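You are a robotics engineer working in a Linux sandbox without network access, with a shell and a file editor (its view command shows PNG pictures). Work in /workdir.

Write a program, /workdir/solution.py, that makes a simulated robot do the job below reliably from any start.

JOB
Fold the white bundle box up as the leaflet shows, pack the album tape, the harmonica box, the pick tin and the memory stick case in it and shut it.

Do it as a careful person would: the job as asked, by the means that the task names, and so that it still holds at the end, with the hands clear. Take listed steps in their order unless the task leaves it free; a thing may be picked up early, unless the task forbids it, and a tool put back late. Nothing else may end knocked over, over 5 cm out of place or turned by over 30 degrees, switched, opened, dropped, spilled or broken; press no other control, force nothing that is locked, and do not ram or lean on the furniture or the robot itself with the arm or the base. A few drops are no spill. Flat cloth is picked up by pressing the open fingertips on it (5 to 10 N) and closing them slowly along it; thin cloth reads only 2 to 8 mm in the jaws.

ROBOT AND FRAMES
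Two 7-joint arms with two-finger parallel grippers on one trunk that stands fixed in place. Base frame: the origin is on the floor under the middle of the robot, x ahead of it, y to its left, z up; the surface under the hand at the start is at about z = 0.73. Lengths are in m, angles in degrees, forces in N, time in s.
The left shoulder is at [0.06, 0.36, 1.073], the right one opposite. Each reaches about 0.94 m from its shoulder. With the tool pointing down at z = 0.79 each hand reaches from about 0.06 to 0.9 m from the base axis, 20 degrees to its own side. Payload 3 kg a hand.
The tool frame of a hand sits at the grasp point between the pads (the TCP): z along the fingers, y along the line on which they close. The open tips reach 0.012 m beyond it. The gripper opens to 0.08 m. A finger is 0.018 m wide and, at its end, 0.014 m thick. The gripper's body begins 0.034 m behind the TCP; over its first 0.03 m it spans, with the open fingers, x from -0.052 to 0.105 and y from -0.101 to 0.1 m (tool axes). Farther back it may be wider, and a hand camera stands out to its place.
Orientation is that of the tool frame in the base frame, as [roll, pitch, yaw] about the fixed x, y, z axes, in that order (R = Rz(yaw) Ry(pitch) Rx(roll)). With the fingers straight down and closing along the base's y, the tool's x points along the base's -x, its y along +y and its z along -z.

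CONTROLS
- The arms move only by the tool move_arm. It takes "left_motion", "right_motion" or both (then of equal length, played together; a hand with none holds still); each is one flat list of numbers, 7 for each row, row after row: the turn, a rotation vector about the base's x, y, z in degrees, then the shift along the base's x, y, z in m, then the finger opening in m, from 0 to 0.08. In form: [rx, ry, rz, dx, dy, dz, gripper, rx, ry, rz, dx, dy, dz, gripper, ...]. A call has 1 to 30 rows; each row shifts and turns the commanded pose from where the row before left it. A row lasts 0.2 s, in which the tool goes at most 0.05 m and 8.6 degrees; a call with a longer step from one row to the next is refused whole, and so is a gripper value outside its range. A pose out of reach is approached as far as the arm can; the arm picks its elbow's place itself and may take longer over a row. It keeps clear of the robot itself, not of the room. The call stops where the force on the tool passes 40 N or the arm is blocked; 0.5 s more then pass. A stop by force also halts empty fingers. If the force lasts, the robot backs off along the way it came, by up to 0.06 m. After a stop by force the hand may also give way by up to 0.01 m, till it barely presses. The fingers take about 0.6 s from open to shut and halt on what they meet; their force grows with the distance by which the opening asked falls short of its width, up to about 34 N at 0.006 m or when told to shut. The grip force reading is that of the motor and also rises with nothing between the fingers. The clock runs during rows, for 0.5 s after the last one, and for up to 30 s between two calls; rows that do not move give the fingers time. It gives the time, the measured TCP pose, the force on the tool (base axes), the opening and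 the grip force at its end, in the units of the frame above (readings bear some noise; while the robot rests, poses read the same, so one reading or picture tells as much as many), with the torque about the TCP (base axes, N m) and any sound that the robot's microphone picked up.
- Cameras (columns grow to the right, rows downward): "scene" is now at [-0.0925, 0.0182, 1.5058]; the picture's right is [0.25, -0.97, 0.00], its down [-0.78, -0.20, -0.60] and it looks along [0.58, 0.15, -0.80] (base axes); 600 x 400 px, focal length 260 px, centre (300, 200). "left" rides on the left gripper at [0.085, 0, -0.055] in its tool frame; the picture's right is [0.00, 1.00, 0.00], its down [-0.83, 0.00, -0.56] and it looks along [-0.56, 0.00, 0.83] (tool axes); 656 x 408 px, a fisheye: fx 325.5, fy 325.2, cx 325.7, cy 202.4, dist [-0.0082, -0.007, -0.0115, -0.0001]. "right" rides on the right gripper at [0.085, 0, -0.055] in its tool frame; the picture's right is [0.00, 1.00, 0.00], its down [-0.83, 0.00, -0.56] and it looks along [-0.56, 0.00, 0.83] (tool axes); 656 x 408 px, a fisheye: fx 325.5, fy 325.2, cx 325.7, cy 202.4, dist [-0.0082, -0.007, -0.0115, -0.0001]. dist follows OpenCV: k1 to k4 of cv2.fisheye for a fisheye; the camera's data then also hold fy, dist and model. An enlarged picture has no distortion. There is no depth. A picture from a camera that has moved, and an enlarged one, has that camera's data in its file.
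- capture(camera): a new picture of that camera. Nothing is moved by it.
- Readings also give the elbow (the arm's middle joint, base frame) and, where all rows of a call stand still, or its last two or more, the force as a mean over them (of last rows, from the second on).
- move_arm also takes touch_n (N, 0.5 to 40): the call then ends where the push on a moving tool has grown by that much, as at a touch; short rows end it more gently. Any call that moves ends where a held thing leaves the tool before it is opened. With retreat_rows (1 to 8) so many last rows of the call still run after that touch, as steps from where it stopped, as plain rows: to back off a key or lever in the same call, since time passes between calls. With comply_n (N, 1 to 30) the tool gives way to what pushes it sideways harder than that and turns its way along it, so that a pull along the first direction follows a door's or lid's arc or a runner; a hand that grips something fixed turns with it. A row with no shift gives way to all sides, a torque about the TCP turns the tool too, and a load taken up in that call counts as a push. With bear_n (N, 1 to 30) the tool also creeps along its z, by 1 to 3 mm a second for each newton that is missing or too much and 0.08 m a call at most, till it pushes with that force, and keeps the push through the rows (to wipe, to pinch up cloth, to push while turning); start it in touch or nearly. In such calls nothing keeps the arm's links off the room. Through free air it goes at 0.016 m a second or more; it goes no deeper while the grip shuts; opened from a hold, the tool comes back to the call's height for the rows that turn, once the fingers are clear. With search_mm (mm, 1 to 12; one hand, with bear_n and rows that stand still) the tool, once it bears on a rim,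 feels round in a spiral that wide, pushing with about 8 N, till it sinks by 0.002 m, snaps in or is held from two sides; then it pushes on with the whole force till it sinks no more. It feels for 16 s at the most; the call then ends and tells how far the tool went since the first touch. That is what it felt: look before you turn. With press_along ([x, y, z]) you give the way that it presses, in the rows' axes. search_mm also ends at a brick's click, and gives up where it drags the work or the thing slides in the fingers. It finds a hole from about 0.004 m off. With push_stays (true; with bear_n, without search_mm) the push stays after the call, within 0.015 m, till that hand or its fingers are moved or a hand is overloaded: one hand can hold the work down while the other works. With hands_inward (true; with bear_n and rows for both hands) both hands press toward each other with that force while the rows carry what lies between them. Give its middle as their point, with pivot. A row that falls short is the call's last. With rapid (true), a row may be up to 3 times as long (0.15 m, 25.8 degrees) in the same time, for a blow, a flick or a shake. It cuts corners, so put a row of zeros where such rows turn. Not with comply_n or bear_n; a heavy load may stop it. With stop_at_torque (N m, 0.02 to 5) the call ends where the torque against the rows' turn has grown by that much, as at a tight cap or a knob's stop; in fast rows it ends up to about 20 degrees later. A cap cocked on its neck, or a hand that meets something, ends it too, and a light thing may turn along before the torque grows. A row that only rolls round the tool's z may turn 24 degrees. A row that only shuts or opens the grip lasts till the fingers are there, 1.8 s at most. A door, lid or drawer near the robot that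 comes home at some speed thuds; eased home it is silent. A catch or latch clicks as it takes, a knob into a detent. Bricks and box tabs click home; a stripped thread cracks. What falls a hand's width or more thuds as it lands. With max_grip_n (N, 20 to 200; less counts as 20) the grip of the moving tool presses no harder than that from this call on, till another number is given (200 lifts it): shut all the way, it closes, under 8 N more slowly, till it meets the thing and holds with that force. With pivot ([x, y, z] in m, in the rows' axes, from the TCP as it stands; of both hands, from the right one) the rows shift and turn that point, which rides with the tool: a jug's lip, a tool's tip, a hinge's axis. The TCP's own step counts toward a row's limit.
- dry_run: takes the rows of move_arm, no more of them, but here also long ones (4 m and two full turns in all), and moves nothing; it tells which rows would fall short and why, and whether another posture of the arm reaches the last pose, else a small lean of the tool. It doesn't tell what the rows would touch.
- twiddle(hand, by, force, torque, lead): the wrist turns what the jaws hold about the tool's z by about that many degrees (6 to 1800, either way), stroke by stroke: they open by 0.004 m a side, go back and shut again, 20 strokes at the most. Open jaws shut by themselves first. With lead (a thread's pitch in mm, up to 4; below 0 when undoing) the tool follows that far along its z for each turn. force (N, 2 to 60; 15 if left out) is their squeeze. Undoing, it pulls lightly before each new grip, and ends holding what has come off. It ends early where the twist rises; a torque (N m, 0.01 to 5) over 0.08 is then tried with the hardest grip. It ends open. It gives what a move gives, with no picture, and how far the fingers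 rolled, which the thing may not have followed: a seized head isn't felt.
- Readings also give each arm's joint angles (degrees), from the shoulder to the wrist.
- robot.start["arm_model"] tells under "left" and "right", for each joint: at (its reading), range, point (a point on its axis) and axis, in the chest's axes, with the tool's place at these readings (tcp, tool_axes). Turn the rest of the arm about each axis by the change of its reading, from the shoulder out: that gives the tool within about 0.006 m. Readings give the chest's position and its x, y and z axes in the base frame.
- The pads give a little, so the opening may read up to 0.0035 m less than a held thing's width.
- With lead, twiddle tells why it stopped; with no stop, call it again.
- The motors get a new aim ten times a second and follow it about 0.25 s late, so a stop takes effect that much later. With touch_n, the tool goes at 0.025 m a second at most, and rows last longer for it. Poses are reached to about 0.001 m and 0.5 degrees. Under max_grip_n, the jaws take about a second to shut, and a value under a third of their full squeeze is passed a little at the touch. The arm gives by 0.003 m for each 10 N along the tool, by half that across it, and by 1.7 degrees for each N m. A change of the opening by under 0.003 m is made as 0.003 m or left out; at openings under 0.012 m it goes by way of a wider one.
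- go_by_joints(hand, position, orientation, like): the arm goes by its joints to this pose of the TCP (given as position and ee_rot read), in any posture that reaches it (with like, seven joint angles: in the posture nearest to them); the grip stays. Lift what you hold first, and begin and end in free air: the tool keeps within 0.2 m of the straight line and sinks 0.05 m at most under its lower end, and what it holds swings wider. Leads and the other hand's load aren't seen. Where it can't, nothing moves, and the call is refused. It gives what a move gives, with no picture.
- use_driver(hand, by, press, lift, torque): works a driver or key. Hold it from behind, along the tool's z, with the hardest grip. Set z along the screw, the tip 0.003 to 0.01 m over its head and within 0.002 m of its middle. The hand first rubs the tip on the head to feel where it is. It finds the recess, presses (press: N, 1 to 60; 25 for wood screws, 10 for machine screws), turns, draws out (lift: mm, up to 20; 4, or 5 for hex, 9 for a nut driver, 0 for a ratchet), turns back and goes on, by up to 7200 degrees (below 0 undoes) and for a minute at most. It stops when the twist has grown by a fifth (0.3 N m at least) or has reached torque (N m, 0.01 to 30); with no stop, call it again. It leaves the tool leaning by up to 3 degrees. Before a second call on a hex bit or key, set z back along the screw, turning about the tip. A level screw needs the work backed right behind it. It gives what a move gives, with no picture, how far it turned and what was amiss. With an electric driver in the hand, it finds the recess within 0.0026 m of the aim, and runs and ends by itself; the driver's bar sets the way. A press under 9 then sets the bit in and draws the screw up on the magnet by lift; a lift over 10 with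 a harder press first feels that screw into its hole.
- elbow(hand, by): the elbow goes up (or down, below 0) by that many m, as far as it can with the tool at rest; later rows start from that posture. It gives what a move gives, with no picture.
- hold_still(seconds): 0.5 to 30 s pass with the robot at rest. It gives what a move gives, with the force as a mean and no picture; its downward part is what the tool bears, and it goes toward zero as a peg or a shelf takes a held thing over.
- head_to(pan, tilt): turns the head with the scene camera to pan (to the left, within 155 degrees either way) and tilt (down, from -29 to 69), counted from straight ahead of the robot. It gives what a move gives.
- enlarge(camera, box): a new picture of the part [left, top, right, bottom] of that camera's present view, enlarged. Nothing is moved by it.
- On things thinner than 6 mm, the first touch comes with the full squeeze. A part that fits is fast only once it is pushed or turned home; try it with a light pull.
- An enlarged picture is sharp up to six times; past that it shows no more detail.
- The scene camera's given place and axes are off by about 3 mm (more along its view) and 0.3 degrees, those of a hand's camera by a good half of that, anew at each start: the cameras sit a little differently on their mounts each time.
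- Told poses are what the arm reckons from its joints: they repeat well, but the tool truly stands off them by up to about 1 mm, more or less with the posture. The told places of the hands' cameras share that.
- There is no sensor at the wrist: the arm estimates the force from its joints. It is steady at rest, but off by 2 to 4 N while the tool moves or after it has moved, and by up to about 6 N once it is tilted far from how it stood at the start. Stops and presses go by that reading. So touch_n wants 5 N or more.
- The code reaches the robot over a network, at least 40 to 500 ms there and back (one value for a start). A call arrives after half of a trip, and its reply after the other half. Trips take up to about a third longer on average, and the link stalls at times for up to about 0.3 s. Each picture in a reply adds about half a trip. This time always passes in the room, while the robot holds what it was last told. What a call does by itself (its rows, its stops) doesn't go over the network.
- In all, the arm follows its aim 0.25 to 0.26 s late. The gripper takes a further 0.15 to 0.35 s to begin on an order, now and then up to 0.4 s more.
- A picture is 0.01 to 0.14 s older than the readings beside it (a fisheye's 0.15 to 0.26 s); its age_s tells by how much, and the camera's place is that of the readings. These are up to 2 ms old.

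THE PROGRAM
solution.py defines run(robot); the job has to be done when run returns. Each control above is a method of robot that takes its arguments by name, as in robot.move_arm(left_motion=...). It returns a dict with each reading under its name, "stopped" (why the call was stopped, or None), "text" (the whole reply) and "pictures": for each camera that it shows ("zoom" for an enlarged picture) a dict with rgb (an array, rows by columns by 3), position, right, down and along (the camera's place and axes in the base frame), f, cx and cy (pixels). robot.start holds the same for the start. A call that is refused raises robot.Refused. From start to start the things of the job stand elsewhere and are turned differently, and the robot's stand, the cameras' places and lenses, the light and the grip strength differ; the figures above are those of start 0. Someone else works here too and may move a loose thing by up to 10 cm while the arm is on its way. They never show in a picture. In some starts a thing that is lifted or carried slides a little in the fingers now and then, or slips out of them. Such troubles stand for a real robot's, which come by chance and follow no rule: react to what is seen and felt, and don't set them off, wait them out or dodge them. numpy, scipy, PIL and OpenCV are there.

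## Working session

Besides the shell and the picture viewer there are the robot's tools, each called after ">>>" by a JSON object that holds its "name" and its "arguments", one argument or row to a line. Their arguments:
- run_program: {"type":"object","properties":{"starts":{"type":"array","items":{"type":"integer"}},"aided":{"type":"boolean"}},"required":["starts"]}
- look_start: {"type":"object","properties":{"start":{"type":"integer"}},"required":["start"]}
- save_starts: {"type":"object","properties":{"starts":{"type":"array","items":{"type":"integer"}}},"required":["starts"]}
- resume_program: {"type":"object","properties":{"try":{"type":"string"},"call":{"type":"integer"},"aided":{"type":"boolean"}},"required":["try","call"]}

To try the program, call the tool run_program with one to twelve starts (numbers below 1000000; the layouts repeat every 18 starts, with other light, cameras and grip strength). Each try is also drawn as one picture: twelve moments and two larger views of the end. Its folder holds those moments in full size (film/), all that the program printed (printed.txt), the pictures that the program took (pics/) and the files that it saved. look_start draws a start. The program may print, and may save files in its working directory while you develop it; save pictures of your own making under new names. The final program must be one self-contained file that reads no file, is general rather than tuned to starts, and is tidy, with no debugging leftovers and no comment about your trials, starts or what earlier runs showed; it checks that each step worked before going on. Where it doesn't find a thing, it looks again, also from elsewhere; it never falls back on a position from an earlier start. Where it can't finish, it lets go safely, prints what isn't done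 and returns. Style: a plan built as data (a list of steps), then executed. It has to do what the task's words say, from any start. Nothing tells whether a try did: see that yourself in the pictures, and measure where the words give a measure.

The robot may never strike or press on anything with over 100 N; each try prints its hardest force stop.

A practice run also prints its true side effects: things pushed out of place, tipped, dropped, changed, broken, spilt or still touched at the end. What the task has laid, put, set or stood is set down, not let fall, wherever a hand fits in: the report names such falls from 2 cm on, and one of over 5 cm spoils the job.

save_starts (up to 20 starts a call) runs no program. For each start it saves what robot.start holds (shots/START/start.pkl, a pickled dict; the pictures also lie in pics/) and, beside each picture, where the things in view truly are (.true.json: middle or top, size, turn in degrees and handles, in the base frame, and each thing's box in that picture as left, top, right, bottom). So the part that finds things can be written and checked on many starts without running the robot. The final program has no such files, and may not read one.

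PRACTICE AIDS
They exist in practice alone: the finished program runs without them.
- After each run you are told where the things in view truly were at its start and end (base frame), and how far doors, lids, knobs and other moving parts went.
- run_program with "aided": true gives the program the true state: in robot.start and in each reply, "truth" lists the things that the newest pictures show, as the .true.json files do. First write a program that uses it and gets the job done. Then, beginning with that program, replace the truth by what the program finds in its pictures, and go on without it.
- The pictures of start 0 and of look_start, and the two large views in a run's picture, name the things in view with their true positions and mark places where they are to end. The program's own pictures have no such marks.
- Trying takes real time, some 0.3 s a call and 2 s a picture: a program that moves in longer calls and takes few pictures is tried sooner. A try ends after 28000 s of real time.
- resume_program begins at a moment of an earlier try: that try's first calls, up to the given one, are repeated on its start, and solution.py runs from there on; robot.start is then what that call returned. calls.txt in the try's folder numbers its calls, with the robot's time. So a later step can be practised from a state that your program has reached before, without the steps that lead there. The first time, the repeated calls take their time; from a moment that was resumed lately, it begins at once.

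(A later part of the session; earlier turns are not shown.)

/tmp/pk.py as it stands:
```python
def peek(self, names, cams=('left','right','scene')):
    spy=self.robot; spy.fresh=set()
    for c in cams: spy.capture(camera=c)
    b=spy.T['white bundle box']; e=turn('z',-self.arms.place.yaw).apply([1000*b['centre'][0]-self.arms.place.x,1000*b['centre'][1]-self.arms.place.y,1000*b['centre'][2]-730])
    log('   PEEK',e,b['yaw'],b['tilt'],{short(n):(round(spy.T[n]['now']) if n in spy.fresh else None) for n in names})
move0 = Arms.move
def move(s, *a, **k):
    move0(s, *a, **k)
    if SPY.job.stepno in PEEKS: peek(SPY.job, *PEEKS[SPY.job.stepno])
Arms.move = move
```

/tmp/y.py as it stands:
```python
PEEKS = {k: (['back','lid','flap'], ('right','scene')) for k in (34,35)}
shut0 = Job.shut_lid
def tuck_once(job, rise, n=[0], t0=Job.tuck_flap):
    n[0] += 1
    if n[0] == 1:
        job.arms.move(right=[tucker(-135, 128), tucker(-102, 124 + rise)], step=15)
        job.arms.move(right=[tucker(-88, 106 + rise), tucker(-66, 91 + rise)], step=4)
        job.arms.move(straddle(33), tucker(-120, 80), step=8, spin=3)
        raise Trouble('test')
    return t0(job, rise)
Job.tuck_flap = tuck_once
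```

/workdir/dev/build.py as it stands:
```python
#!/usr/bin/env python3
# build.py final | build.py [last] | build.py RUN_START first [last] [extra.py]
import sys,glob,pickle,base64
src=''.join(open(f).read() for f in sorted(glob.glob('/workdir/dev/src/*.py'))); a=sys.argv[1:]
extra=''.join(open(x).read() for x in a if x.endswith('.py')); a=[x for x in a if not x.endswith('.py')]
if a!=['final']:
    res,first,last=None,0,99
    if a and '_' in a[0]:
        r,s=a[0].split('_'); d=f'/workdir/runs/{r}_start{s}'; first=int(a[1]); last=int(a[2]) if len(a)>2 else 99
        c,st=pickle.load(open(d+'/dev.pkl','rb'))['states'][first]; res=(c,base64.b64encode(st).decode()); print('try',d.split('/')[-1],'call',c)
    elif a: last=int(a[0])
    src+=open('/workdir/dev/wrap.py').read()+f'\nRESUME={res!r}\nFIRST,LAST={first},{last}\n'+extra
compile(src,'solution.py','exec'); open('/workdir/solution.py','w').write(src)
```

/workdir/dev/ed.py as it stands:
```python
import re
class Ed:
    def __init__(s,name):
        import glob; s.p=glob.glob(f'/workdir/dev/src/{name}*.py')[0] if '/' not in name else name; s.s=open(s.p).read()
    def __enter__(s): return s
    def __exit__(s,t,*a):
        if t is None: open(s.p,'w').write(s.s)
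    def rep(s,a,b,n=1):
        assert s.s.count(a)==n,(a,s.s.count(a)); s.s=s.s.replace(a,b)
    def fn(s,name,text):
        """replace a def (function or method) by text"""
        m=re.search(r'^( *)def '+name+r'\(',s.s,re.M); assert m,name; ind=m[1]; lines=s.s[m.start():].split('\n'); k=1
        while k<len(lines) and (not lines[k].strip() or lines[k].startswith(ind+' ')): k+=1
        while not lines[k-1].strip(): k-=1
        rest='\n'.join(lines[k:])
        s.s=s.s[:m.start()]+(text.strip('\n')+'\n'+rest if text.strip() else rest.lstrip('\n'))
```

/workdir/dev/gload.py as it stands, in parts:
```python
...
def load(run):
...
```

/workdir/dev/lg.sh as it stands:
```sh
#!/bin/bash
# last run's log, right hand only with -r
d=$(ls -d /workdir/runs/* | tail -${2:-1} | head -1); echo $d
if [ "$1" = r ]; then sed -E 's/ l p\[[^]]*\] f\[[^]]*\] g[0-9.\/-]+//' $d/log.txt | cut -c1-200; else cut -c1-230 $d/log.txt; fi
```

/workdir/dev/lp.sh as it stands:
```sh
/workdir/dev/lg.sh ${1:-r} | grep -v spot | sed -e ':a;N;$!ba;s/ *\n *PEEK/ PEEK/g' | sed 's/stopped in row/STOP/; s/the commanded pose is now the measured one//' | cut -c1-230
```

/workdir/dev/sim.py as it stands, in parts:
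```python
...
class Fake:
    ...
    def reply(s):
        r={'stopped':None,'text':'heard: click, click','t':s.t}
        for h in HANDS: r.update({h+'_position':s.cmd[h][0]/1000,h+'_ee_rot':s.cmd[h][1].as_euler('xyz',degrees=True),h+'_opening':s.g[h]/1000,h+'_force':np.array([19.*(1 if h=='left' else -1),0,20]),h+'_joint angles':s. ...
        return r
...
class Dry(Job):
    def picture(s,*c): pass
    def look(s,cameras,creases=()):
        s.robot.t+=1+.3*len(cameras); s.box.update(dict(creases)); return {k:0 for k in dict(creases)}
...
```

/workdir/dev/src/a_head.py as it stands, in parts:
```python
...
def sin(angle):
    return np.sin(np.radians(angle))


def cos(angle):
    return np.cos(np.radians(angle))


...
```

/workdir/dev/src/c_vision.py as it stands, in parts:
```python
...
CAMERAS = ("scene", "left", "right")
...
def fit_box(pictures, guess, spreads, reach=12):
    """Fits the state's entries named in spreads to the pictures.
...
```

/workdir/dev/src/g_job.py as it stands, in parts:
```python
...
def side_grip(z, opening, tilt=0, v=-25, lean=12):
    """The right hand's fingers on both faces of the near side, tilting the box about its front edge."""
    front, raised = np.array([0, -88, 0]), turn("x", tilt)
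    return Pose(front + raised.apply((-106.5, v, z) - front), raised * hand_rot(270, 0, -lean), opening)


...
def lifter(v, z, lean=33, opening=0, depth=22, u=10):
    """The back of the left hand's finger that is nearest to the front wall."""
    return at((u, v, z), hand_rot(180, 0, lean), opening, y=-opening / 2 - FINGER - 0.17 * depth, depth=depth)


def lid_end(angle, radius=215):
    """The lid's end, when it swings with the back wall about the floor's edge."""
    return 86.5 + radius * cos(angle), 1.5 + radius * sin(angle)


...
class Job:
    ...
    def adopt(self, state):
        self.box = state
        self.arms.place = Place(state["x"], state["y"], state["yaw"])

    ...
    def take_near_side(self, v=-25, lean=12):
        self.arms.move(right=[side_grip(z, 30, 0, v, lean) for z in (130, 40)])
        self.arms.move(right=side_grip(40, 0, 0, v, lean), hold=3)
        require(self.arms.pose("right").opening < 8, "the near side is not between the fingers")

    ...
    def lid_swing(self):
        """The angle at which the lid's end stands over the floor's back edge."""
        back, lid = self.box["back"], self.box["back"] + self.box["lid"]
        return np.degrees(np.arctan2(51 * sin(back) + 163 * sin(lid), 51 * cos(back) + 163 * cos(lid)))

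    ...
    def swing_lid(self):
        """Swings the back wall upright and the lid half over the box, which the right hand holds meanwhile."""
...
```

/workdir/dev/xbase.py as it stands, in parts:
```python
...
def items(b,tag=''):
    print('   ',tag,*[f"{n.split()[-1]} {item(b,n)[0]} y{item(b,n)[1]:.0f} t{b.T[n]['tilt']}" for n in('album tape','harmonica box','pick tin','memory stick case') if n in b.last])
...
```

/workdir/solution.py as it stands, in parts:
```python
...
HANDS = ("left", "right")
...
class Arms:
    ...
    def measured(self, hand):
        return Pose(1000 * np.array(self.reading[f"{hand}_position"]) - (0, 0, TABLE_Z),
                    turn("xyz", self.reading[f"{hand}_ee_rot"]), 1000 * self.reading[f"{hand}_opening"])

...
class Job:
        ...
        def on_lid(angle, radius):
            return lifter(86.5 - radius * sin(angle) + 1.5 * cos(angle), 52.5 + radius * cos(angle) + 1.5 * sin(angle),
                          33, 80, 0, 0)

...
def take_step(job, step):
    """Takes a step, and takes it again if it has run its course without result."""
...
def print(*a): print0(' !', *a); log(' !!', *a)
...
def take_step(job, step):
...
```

```bash
cd /workdir/dev; export OMP_NUM_THREADS=1; cat > /tmp/e.py <<'EOF'
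import sys; sys.path.insert(0,'/workdir/dev')
from ed import Ed
with Ed('g_') as e:
    e.fn('catch_lid','')
    e.fn('lid_swing','''    def lid_reach(self):
        """The angle and the radius at which the lid's end stands over the floor's back edge."""
        back, lid = self.box["back"], self.box["back"] + self.box["lid"]
        v, z = 51 * cos(back) + 163 * cos(lid), 51 * sin(back) + 163 * sin(lid)
        return np.degrees(np.arctan2(z, v)), np.hypot(v, z) + 1.5
''')
    e.rep('''        arms = self.arms
        v, z = lid_end(max(8, self.lid_swing() - 1))
''','''        arms, start = self.arms, self.lid_reach()[0]
        v, z = lid_end(max(8, start - 1))
''')
    e.rep("np.linspace(self.lid_swing() + 7, 102, 7)","np.linspace(start + 7, 102, 7)")
    e.rep('''        arms = self.arms
        v, z = lid_end(self.lid_swing() - 11)
        arms.move(lifter(v + 20, z + 110, 20, 80, u=0), side_grip(130, 30, 0, -50, 28))
        self.look(CAMERAS)
        self.take_near_side(-50, 28)
        arms.move(lifter(v + 20, z, 33, 80, u=0), side_grip(36, 0, 0, -50, 28))
        arms.move([lifter(*lid_end(swing), 33, 80, u=0) for swing in np.linspace(self.lid_swing() - 9, 100, 6)],
                  step=16, hold=1)
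''','''        arms = self.arms
        arms.move(lifter(310, 190, 20, 80, u=0), side_grip(130, 30, 0, -50, 28))
        self.look(CAMERAS, {name: self.box[name] for name in ("back", "lid")})
        self.take_near_side(-50, 28)
        start, radius = self.lid_reach()
        ends = [lid_end(swing, radius) for swing in np.linspace(np.clip(start - 9, 21, 80), 100, 6)]
        arms.move(lifter(ends[0][0] + 24, ends[0][1] - 3, 33, 80, u=0), side_grip(36, 0, 0, -50, 28))
        arms.move([lifter(*end, 33, 80, u=0) for end in ends], step=16, hold=1)
''')
    e.rep('''(self.swing_lid if self.box["lid"] < 30 else self.catch_lid)()''','self.swing_lid()')
    e.fn('look','''    def look(self, cameras, creases=(), afresh=False):
        """Measures the box's place and these creases. Other angles are tried where the given ones lead nowhere."""
        time.sleep(0.3)
        pictures, creases = [self.picture(camera) for camera in cameras], dict(creases)
        spreads = {"x": 10, "y": 10, "yaw": 3, **dict.fromkeys(creases, 15)}
        fit = fit_box(pictures, {**self.box, **self.arms.place._asdict(), **creases}, spreads)
        for name in [*creases] * (2 if afresh else 1):
            for angle in range(0, 101, 20) if afresh or fit.doubt[name] > 3 else ():
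                other = fit_box(pictures, {**fit.state, name: angle}, spreads)
                if other.support > fit.support + 10 and other.doubt[name] < 2:
                    fit = other
        self.adopt(fit.state)
        return fit
''')
    e.rep("self.look(CAMERAS, {name: self.box.get(name, 0) for name in creases})","self.look(CAMERAS, {name: self.box.get(name, 0) for name in creases}, afresh=True)")
EOF
python3 /tmp/e.py; grep -n lid_swing src/*.py; sed -i "s/^PEEKS = .*/PEEKS = {k: (['back','lid','flap'], ('right','scene')) for k in ()}/" /tmp/y.py; python3 build.py 102_8 34 99 /tmp/pk.py /tmp/y.py; sed -n 80,120p sim.py
```

```text
try 102_start8 call 294
    r=Fake(i); j=Dry(r); out=[]
    for k,st in enumerate(PLAN[:last+1]):
        r.reset(); getattr(j,st.action.__name__)(*st.arguments)
        bad=' '.join(f'{n}={v:.0f}{info}' for n,(v,info) in r.w.items() if v<LIM[n] and (k,n)!=(17,'gap'))
        if verbose: print(k,st.what[:24].ljust(24),round(r.t),r.q['left'],round(K.swivel('left',r.q['left'])),r.q['right'],round(K.swivel('right',r.q['right'])),bad)
        elif bad: out.append(f'{k}:{bad}')
    return f'L{i} '+str(np.array(list(j.stations.values()))[:,:2].ravel())+' '+' | '.join(out)
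if __name__=='__main__':
    ls=[int(x) for x in sys.argv[1].split(',')] if sys.argv[1]!='all' else range(18)
    if len(ls)==1: print(sim(ls[0],True))
    else:
        from multiprocessing import Pool
        for l in Pool(2).imap(sim,ls): print(l)
```

>>> {"name": "resume_program", "arguments": {
  "try": "102_start8",
  "call": 294,
  "aided": true
}}

```text
start 8: the program ran to its end; ended at 676 s after 88 calls; force stops 3, the hardest at 47 N; side effects: bundle flap is still touched; picture: runs/107_start8/film.png
truly, at the start (base frame, m): white bundle box middle [0.561, 0.267, 0.731], turned -2.0 degrees; album tape middle [0.572, -0.175, 0.773], turned -173.0 degrees; white bundle box inside top [0.562, 0.269, 0.733], turned -2.0 degrees; harmonica box middle [0.561, -0.085, 0.751], turned -173.0 degrees; pick tin middle [0.599, 0.005, 0.748], turned -173.0 degrees; memory stick case middle [0.505, -0.007, 0.747], turned -173.0 degrees; bundle goods board middle [0.56, -0.08, 0.742], turned -173.0 degrees; white bundle box front wall middle [0.558, 0.155, 0.731], turned to -0.0 degrees (shut 90.0, open 0.0); white bundle box wall top middle [0.557, 0.126, 0.731], turned to -0.0 degrees (shut 90.0, open 0.0); white bundle box left side middle [0.429, 0.271, 0.731], turned to 0.0 degrees (shut 90.0, open 0.0); white bundle box back wall middle [0.565, 0.379, 0.731], turned to -0.0 degrees (shut 90.0, open 0.0); white bundle box right side middle [0.694, 0.263, 0.731], turned to 0.0 degrees (shut 90.0, open 0.0); white bundle box inner wall middle [0.556, 0.097, 0.731], turned to -0.0 degrees (shut 90.0, open 0.0); white bundle box left front ear middle [0.426, 0.158, 0.731], turned to -0.0 degrees (shut 90.0, open 0.0); white bundle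 box right front ear middle [0.69, 0.15, 0.731], turned to -0.0 degrees (shut 90.0, open 0.0); white bundle box left back ear middle [0.433, 0.383, 0.731], turned to 0.0 degrees (shut 90.0, open 0.0)
truly, at the end (base frame, m): white bundle box middle [0.511, 0.185, 0.731], turned 4.0 degrees; album tape middle [0.473, 0.163, 0.741], turned -175.0 degrees; white bundle box inside top [0.51, 0.186, 0.733], turned 4.0 degrees; harmonica box middle [0.469, 0.239, 0.745], turned -176.0 degrees; pick tin middle [0.556, 0.234, 0.742], turned -163.0 degrees; memory stick case middle [0.567, 0.162, 0.741], turned 94.0 degrees; white bundle box lid flap middle [0.508, 0.224, 0.937], turned to 58.8 degrees (shut 90.0, open 0.0); white bundle box lid middle [0.504, 0.269, 0.855], turned to 44.8 degrees (shut 90.0, open 0.0); white bundle box right lid wing middle [0.607, 0.257, 0.852], turned to 91.1 degrees (shut 90.0, open 0.0); white bundle box left lid wing middle [0.404, 0.242, 0.852], turned to 90.8 degrees (shut 90.0, open 0.0); white bundle box back wall middle [0.503, 0.283, 0.754], turned to 62.9 degrees (shut 90.0, open 0.0); white bundle box right back ear middle [0.582, 0.274, 0.756], turned to 88.8 degrees (shut 90.0, open 0.0); white bundle box wall top middle [0.517, 0.101, 0.783], turned to 84.9 degrees (shut 90.0, open 0.0); white bundle box left back ear middle [0.427, 0.263, 0.756], turned to 88.8 degrees (shut 90.0, open 0.0); bundle goods board middle [0.56, -0.08, 0.742], turned -173.0 degrees; white bundle box front wall middle [0.517, 0.098, 0.757], turned to 89.5 degrees (shut 90.0, open 0.0)
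truly, parts that move: white bundle box front wall turns from 90 (shut) to 0 (open) degrees: -0 at the start, -0 to 89.5 on the way, 89.5 at the end; white bundle box wall top turns from 90 (shut) to 0 (open) degrees: -0 at the start, -0 to 85.4 on the way, 84.9 at the end; white bundle box left side turns from 90 (shut) to 0 (open) degrees: 0 at the start, 0 to 91.5 on the way, 91.5 at the end; white bundle box back wall turns from 90 (shut) to 0 (open) degrees: -0 at the start, -0 to 90.5 on the way, 62.9 at the end; white bundle box right side turns from 90 (shut) to 0 (open) degrees: 0 at the start, 0 to 91.5 on the way, 91.5 at the end; white bundle box inner wall turns from 90 (shut) to 0 (open) degrees: -0 at the start, -0 to 94.2 on the way, 94.2 at the end; white bundle box left front ear turns from 90 (shut) to 0 (open) degrees: -0 at the start, -0 to 89.6 on the way, 89.6 at the end; white bundle box right front ear turns from 90 (shut) to 0 (open) degrees: -0 at the start, -0 to 89.6 on the way, 89.6 at the end
35 TROUBLE at call 312
 ! shut the lid: test
34 TROUBLE at call 334
 ! shut the lid: stopped in row 3 (left hand): the force on the tool passed its limit at 47 N
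34 TROUBLE at call 356
 ! shut the lid: stopped in row 3 (left hand): the force on the tool passed its limit at 44 N
34 TROUBLE at call 377
 ! shut the lid: stopped in row 5 (left hand): the force on the tool passed its limit at 40 N
 ! Not done: shut the lid
END ns=92 fs=92 nfe=90 ffe=90 nbe=89 fbe=89 front=90 top=85 inner=94 back=63 lid=45 nw=91 fw=91 flap=59
```

```bash
cd /workdir/dev; export OMP_NUM_THREADS=1; ./lp.sh x | grep -E "LOOK|==|!!|STOP" | cut -c1-200; ./lp.sh x | tail -12 | cut -c1-150
```

```text
== 34 swing the lid over the box (call 294)
   LOOK n190 d0.7 3s 298 err 0.4 0.2 yaw 5.0/5 (nbe 89/85) back=21~2/? lid=15~2/9
   LOOK n116 d0.8 0s 309 err 1.7 -0.0 yaw 5.4/5 back=89~1/90 lid=63~1/61
== 35 tuck the flap in and press the lid home (call 309)
 !! shut the lid: test
   LOOK n288 d0.3 8s 321 err 0.6 -1.8 yaw 4.4/5 back=46~0/? lid=38~1/36
== 34 swing the lid over the box (call 321)
   LOOK n179 d0.5 0s 325 err -0.1 0.3 yaw 4.6/5 back=48~1/48 lid=36~1/36
   334 move t584.9 l p[ 4.3 67.3 90.1] f[ 1.6 -1.4  0.3] g80.0/0 r p[   0.7 -185.3  117.6] f[ 1.2 -1.6 -1.7] g59.8/0 STOP 3 (left hand): the force on the tool passed its limit at 47 N (the readings ar
 @ ['take_step:1349', 'lower_lid:1236', 'move:1511', 'move:598'] STOP 3 (left hand): the force on the tool passed its limit at 47 N
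 !! shut the lid: STOP 3 (left hand): the force on the tool passed its limit at 47 N
   LOOK n257 d0.3 7s 343 err 0.3 -2.4 yaw 4.0/4 back=46~0/? lid=38~1/36
== 34 swing the lid over the box (call 343)
   LOOK n196 d0.4 0s 347 err 0.5 -0.9 yaw 4.4/4 back=47~1/49 lid=38~2/36
   356 move t628.3 l p[ 3.3 68.4 90.8] f[ 1.9 -1.5  0.9] g80.0/0 r p[   0.7 -183.4  117.3] f[ 1.2 -0.3 -1.5] g60.0/0 STOP 3 (left hand): the force on the tool passed its limit at 44 N (the readings ar
 @ ['take_step:1349', 'lower_lid:1236', 'move:1511', 'move:598'] STOP 3 (left hand): the force on the tool passed its limit at 44 N
 !! shut the lid: STOP 3 (left hand): the force on the tool passed its limit at 44 N
   LOOK n236 d0.4 6s 365 err 0.4 -2.1 yaw 3.6/4 back=47~0/? lid=38~1/36 (fw 99/95)
== 34 swing the lid over the box (call 365)
   LOOK n177 d0.4 0s 369 err 0.8 -0.9 yaw 4.1/4 back=47~2/49 lid=38~2/36
   377 move t670.6 l p[ 2.6 69.1 96.7] f[ 2.7 -1.6  0.7] g79.8/0 r p[   0.  -184.3  116.9] f[-0.4 -1.2 -1.3] g59.8/0 STOP 5 (left hand): the force on the tool passed its limit at 40 N (the readings ar
 @ ['lower_lid:1235', 'swing_lid:1231', 'move:1511', 'move:598'] STOP 5 (left hand): the force on the tool passed its limit at 40 N
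 !! shut the lid: STOP 5 (left hand): the force on the tool passed its limit at 40 N
 !! Not done: shut the lid
   371 move t658.2 l p[  3.2 358.3 161.4] f[ 1.5 -0.5  1.1] g79.8/0 r p[-106.5  -50.1   39. ] f[ 2.   0.6 -1. ] g2.8/23 
   372 move t659.5 l p[  0.5 232.5 150.4] f[ 2. -0. -1.] g79.8/0 r p[-106.6  -49.9   39. ] f[-1.7 -3.5  9.8] g2.8/23 
   373 move t662.7 l p[  0.2  92.1 166.7] f[ 3.2  0.1 -1.7] g79.8/0 r p[-106.5  -49.7   38.9] f[-0.2 -2.9  7.2] g2.8/23 
   374 move t664.6 l p[  2.5  70.7 121.5] f[ 0.3  0.7 25. ] g80.0/0 r p[-106.6  -49.7   38.9] f[-0.6 -2.1  7.5] g2.8/23 
   375 move t665.8 l p[  2.6  70.4 117.5] f[ 3.1 -0.6 15.4] g80.0/1 r p[-106.8  -50.    41.3] f[ 0.8 -1.2 -0.1] g19.8/0 
   376 move t668.7 l p[  0.9  70.4 110.9] f[ 2.6 -1.7  1.2] g80.0/0 r p[   0.1 -183.8  116.7] f[ 1.8 -0.3  0.4] g59.8/0 
   377 move t670.6 l p[ 2.6 69.1 96.7] f[ 2.7 -1.6  0.7] g79.8/0 r p[   0.  -184.3  116.9] f[-0.4 -1.2 -1.3] g59.8/0 STOP 5 (left hand): the force on 
 @ ['lower_lid:1235', 'swing_lid:1231', 'move:1511', 'move:598'] STOP 5 (left hand): the force on the tool passed its limit at 40 N
 !! shut the lid: STOP 5 (left hand): the force on the tool passed its limit at 40 N
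   378 move t673.2 l p[ 3.  70.1 97.6] f[ 2.1 -0.4  0.6] g79.8/0 r p[  -0.5 -203.5  190. ] f[ 0.7 -1.3 -1.1] g69.7/0 
   379 move t675.7 l p[  3.1 100.7 190.3] f[ 2.4 -0.8 -0.4] g80.0/0 r p[  -0.4 -203.6  189.7] f[-0.1 -0.1 -0.4] g69.7/0 
 !! Not done: shut the lid
```

```bash
cd /workdir/dev; export OMP_NUM_THREADS=1; cat > /tmp/e.py <<'EOF'
import sys; sys.path.insert(0,'/workdir/dev')
from ed import Ed
with Ed('g_') as e:
    e.rep('''        start, radius = self.lid_reach()
        ends = [lid_end(swing, radius) for swing in np.linspace(np.clip(start - 9, 21, 80), 100, 6)]
''','''        (start, radius), creased = self.lid_reach(), self.box["lid"] > 25
        ends = [lid_end(swing, radius) for swing in np.linspace(np.clip(start - 9, 21, 80), 122 if creased else 100, 7)]
''')
    e.rep("arms.move([on_lid(30, 130), on_lid(42, 102)], step=10)","arms.move([on_lid(45, 150), on_lid(47, 102)] if creased else [on_lid(30, 130), on_lid(42, 102)], step=10)")
EOF
python3 /tmp/e.py; cat > /tmp/y.py <<'EOF'
PEEKS = {k: (['back','lid','flap'], ('right','scene')) for k in (34,35)}
def perform0(job, stage):
    try:
        for step in stage.steps: take_step(job, step)
    except Trouble as e: print(e); return False
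    return True
EOF
python3 - <<'EOF'
import pickle
d=pickle.load(open('/workdir/runs/107_start8/dev.pkl','rb')); print({k:v[0] for k,v in d['states'].items()})
EOF
python3 build.py 102_8 34 99 /tmp/pk.py /tmp/y.py; cat >> /workdir/solution.py <<'EOF'
init1 = Job.__init__
def init2(job, spy):
    init1(job, spy); spy.calls = 321; job.arms.told = {h: job.arms.measured(h) for h in HANDS}; job.arms.aims = dict(job.arms.told); job.box.update(back=46, lid=38)
Job.__init__ = init2
EOF
```

```text
{34: 294, 35: 309}
try 102_start8 call 294
```

>>> {"name": "resume_program", "arguments": {
  "try": "107_start8",
  "call": 321,
  "aided": true
}}

```text
start 8: the program ran to its end; ended at 601 s after 62 calls; force stops 0; side effects: none; picture: runs/108_start8/film.png
truly, at the start (base frame, m): white bundle box middle [0.561, 0.267, 0.731], turned -2.0 degrees; album tape middle [0.572, -0.175, 0.773], turned -173.0 degrees; white bundle box inside top [0.562, 0.269, 0.733], turned -2.0 degrees; harmonica box middle [0.561, -0.085, 0.751], turned -173.0 degrees; pick tin middle [0.599, 0.005, 0.748], turned -173.0 degrees; memory stick case middle [0.505, -0.007, 0.747], turned -173.0 degrees; bundle goods board middle [0.56, -0.08, 0.742], turned -173.0 degrees; white bundle box front wall middle [0.558, 0.155, 0.731], turned to -0.0 degrees (shut 90.0, open 0.0); white bundle box wall top middle [0.557, 0.126, 0.731], turned to -0.0 degrees (shut 90.0, open 0.0); white bundle box left side middle [0.429, 0.271, 0.731], turned to 0.0 degrees (shut 90.0, open 0.0); white bundle box back wall middle [0.565, 0.379, 0.731], turned to -0.0 degrees (shut 90.0, open 0.0); white bundle box right side middle [0.694, 0.263, 0.731], turned to 0.0 degrees (shut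 90.0, open 0.0); white bundle box inner wall middle [0.556, 0.097, 0.731], turned to -0.0 degrees (shut 90.0, open 0.0); white bundle box left front ear middle [0.426, 0.158, 0.731], turned to -0.0 degrees (shut 90.0, open 0.0); white bundle box right front ear middle [0.69, 0.15, 0.731], turned to -0.0 degrees (shut 90.0, open 0.0); white bundle box left back ear middle [0.433, 0.383, 0.731], turned to 0.0 degrees (shut 90.0, open 0.0)
truly, at the end (base frame, m): white bundle box middle [0.512, 0.179, 0.731], turned 4.0 degrees; white bundle box wall top middle [0.517, 0.096, 0.783], turned to 85.2 degrees (shut 90.0, open 0.0); white bundle box lid middle [0.512, 0.186, 0.781], turned to 93.2 degrees (shut 90.0, open 0.0); white bundle box back wall middle [0.507, 0.267, 0.757], turned to 87.6 degrees (shut 90.0, open 0.0); white bundle box front wall middle [0.518, 0.093, 0.757], turned to 89.5 degrees (shut 90.0, open 0.0); white bundle box inner wall middle [0.517, 0.1, 0.758], turned to 94.0 degrees (shut 90.0, open 0.0); white bundle box lid flap middle [0.517, 0.104, 0.759], turned to 86.5 degrees (shut 90.0, open 0.0); bundle goods board middle [0.56, -0.08, 0.742], turned -173.0 degrees; white bundle box left front ear middle [0.44, 0.091, 0.757], turned to 89.6 degrees (shut 90.0, open 0.0); white bundle box left lid wing middle [0.409, 0.177, 0.761], turned to 88.0 degrees (shut 90.0, open 0.0); white bundle box left side middle [0.406, 0.173, 0.757], turned to 90.0 degrees (shut 90.0, open 0.0); white bundle box right side middle [0.618, 0.186, 0.757], turned to 90.0 degrees (shut 90.0, open 0.0); box leaflet middle [0.879, 0.3, 0.863], turned -89.0 degrees
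truly, parts that move: white bundle box front wall turns from 90 (shut) to 0 (open) degrees: -0 at the start, -0 to 89.5 on the way, 89.5 at the end; white bundle box wall top turns from 90 (shut) to 0 (open) degrees: -0 at the start, -0 to 85.4 on the way, 85.2 at the end; white bundle box left side turns from 90 (shut) to 0 (open) degrees: 0 at the start, 0 to 90.3 on the way, 90 at the end; white bundle box back wall turns from 90 (shut) to 0 (open) degrees: -0 at the start, -0 to 90.5 on the way, 87.6 at the end; white bundle box right side turns from 90 (shut) to 0 (open) degrees: 0 at the start, 0 to 90 on the way, 90 at the end; white bundle box inner wall turns from 90 (shut) to 0 (open) degrees: -0 at the start, -0 to 94 on the way, 94 at the end; white bundle box left front ear turns from 90 (shut) to 0 (open) degrees: -0 at the start, -0 to 89.6 on the way, 89.6 at the end; white bundle box right front ear turns from 90 (shut) to 0 (open) degrees: -0 at the start, -0 to 89.6 on the way, 89.6 at the end
34 581 err 1.4 -0.9 yaw 2.2/1 back=86~1/90 lid=70~1/63 FIXED lid
35 599 err 0.9 0.5 yaw 3.6/4? back=87~1/88 lid=107~1/93 (flap 56/86) FIXED lid
 ! The box is folded, packed and shut.
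END ns=90 fs=90 nfe=90 ffe=90 nbe=90 fbe=89 front=90 top=85 inner=94 back=88 lid=93 nw=88 fw=97 flap=86
```

```bash
cd /workdir/dev; export OMP_NUM_THREADS=1; ./lp.sh x | tail -n +7 | cut -c1-215 | head -24
```

```text
   334 move t566.4 l p[  0.5 234.9 149.6] f[ 2.1 -1.4  0.5] g80.0/0 r p[-106.6  -49.7   39.4] f[-1.8  0.2  5.5] g2.8/23 PEEK [0.2 0.5 1. ] 5.0 0 {'back': 48, 'lid': 36, 'flap': 59}
   337 move t571.3 l p[  3.6  22.8 144.8] f[ 5.6  9.7 11.1] g79.6/0 r p[-105.   -51.1   39.3] f[ 0.9 -5.3  6.4] g3.2/23 PEEK [ 4.5 -7.9  1. ] 1.0 0 {'back': 84, 'lid': 51, 'flap': 59}
   340 move t573.5 l p[  1.8  64.  109.1] f[2.6 1.  8.9] g80.0/0 r p[-105.5  -50.9   39.2] f[-1.1 -5.2  7.6] g3.0/23 PEEK [ 3.7 -5.9  1. ] 2.0 0 {'back': 78, 'lid': 58, 'flap': 59}
   343 move t574.8 l p[  1.7  64.5 109.1] f[ 1.6  2.2 10. ] g80.0/0 r p[-107.2  -50.    40.2] f[ 2.8 -3.4 -4. ] g20.0/0 PEEK [ 2.8 -4.8  1. ] 2.0 0 {'back': 78, 'lid': 58, 'flap': 59}
   346 move t578.0 l p[  1.2  63.7 105.7] f[2.  0.5 0.7] g80.0/0 r p[  -1.3 -182.7  117.7] f[ 0.6 -2.8 -0.2] g59.8/0 PEEK [ 2.8 -4.8  1. ] 1.0 0 {'back': 80, 'lid': 58, 'flap': 59}
   349 move t579.5 l p[ 2.  70.6 89.4] f[ 2.  -2.2 14.3] g80.0/0 r p[  -1.4 -183.1  117.9] f[ 0.7 -1.8  0.1] g59.8/0 PEEK [ 2.8 -4.8  1. ] 1.0 0 {'back': 82, 'lid': 60, 'flap': 59}
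   352 move t581.2 l p[ 0.7 60.5 73.3] f[2.7 0.5 0. ] g79.8/0 r p[  -1.1 -182.7  117.7] f[ 0.1 -0.  -1.7] g59.8/0 PEEK [ 2.8 -4.8  1. ] 1.0 0 {'back': 90, 'lid': 63, 'flap': 59}
   LOOK n116 d0.5 0s 356 err 1.4 -0.9 yaw 2.2/1 back=86~1/90 lid=70~1/63
== 35 tuck the flap in and press the lid home (call 356)
   357 move t584.0 l p[ 0.6 60.3 73.4] f[ 2.6 -0.2  0.9] g80.0/0 r p[  -0.9 -114.8  131.9] f[ 0.9 -0.4 -1.2] g59.8/0 PEEK [ 2.8 -4.8  1. ] 1.0 0 {'back': 90, 'lid': 63, 'flap': 59}
   360 move t587.3 l p[ 0.7 61.3 73.4] f[3.1 2.6 1.6] g80.0/0 r p[ -0.8 -80.3  99.7] f[ 0.5 -4.5 -1.5] g59.8/0 PEEK [ 2.8 -4.8  1. ] 2.0 0 {'back': 85, 'lid': 70, 'flap': 109}
   363 move t589.7 l p[ 1.6 56.2 69.3] f[1.3 3.7 3.1] g79.6/0 r p[ -1.1 -82.   79.6] f[ 0.9 -6.6 -1.2] g59.8/0 PEEK [ 3.9 -2.9  1. ] 3.0 0 {'back': 87, 'lid': 78, 'flap': 115}
   366 move t591.6 l p[ 1.8 53.7 64.8] f[1.5 4.3 3.8] g80.0/0 r p[ -0.4 -89.5  74.9] f[-0.2 -7.5 -0.3] g59.8/0 PEEK [ 5.  -1.9  1. ] 4.0 0 {'back': 87, 'lid': 86, 'flap': 92}
   369 move t593.3 l p[ 2.  51.7 64.6] f[1.9 1.6 2.5] g80.0/0 r p[  -1.6 -122.1   78.3] f[-0.1 -0.2 -0.8] g59.8/0 PEEK [ 4.9 -2.9  1. ] 4.0 0 {'back': 87, 'lid': 85, 'flap': 92}
   372 move t596.4 l p[ 0.8 48.8 59.6] f[-0.  -0.6  2.3] g80.0/0 r p[  -1.4 -123.5   78.2] f[ 0.6 -0.1 -1.7] g59.8/0 PEEK [ 4.8 -3.9  1. ] 4.0 0 {'back': 88, 'lid': 93, 'flap': 86}
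   375 move t599.0 l p[  0.5  83.  181. ] f[ 1.7 -0.9 -0.4] g80.0/0 r p[  -0.8 -182.9  157.9] f[ 1.1  0.5 -0.4] g59.8/0 PEEK [ 4.8 -3.9  1. ] 4.0 0 {'back': 88, 'lid': 93, 'flap': 86}
   LOOK n234 d0.5 1s 380 err 0.9 0.5 yaw 3.6/4? back=87~1/88 lid=107~1/93 (flap 56/86)
 !! The box is folded, packed and shut.
```

```bash
cd /workdir/dev; export OMP_NUM_THREADS=1; sed -i 's/def look(s,cameras,creases=()):/def look(s,cameras,creases=(),**k):/' sim.py; python3 sim.py all; python3 build.py
```

```text
multiprocessing.pool.RemoteTraceback: 
"""
Traceback (most recent call last):
  File "/workdir/dev/sim.py", line 82, in sim
    r.reset(); getattr(j,st.action.__name__)(*st.arguments)
               ~~~~~~~~~~~~~~~~~~~~~~~~~~~~~^^^^^^^^^^^^^^^
  File "/workdir/dev/src/g_job.py", line 589, in shut_lid
    raise Trouble("the flap does not go behind the front wall")
Trouble: the flap does not go behind the front wall
"""

The above exception was the direct cause of the following exception:

Traceback (most recent call last):
  File "/workdir/dev/sim.py", line 92, in <module>
    for l in Pool(2).imap(sim,ls): print(l)
             ~~~~~~~~~~~~^^^^^^^^
Trouble: the flap does not go behind the front wall
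```

```bash
cd /workdir/dev; export OMP_NUM_THREADS=1; sed -i "s/else -1),0,20\])/else -1),0,5])/" sim.py; python3 sim.py all 2>&1 | cut -c1-260
```

```text
L0 [522. 256. 592. 177. 510. 141.] 16:gap=10box/body
L1 [434. 200. 504. 111. 510.  85.] 16:gap=10box/body
L2 [486.  84. 556.   2. 510. -31.] 16:gap=10box/body
L3 [450. 176. 520.  91. 510.  61.] 16:gap=10box/body
L4 [402. 280. 472. 183. 497. 165.] 2:base=36body | 3:base=36body | 4:base=39body | 5:base=36body | 6:base=32body | 7:base=34cam | 8:base=35cam | 16:gap=10box/body | 23:sh=20base/cam base=20cam | 24:gap=20wrist/l7 sh=12base/cam base=12cam | 25:sh=13base/cam bas
L5 [470. 116. 540.  33. 510.   1.] 11:wall=11elbow | 16:gap=10box/body
L6 [482. 196. 552. 114. 510.  81.] 16:gap=10box/body
L7 [410. 252. 480. 156. 505. 137.] 16:gap=10box/body | 23:base=34body | 24:base=33cam | 25:base=34cam
L8 [518. 304. 588. 225. 510. 189.] 4:gap=19fore/l7 | 5:gap=14fore/l7 | 16:gap=10box/body
L9 [514. 248. 584. 168. 510. 133.] 16:gap=10box/body
L10 [550. 248. 620. 169. 529. 133.] 4:gap=20fore/l7 | 5:gap=17fore/l7 | 16:gap=10box/body
L11 [522. 160. 592.  81. 510.  45.] 16:gap=10box/body
L12 [526. 256. 596. 177. 529. 141.] 16:gap=10box/body
L13 [462. 116. 532.  32. 510.   1.] 16:gap=10box/body
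L14 [498. 140. 568.  59. 510.  25.] 16:gap=10box/body
L15 [462. 264. 532. 180. 510. 149.] 16:gap=10box/body
L16 [482. 148. 552.  66. 510.  33.] 16:gap=10box/body
L17 [538. 220. 608. 141. 529. 105.] 16:gap=10box/body
```

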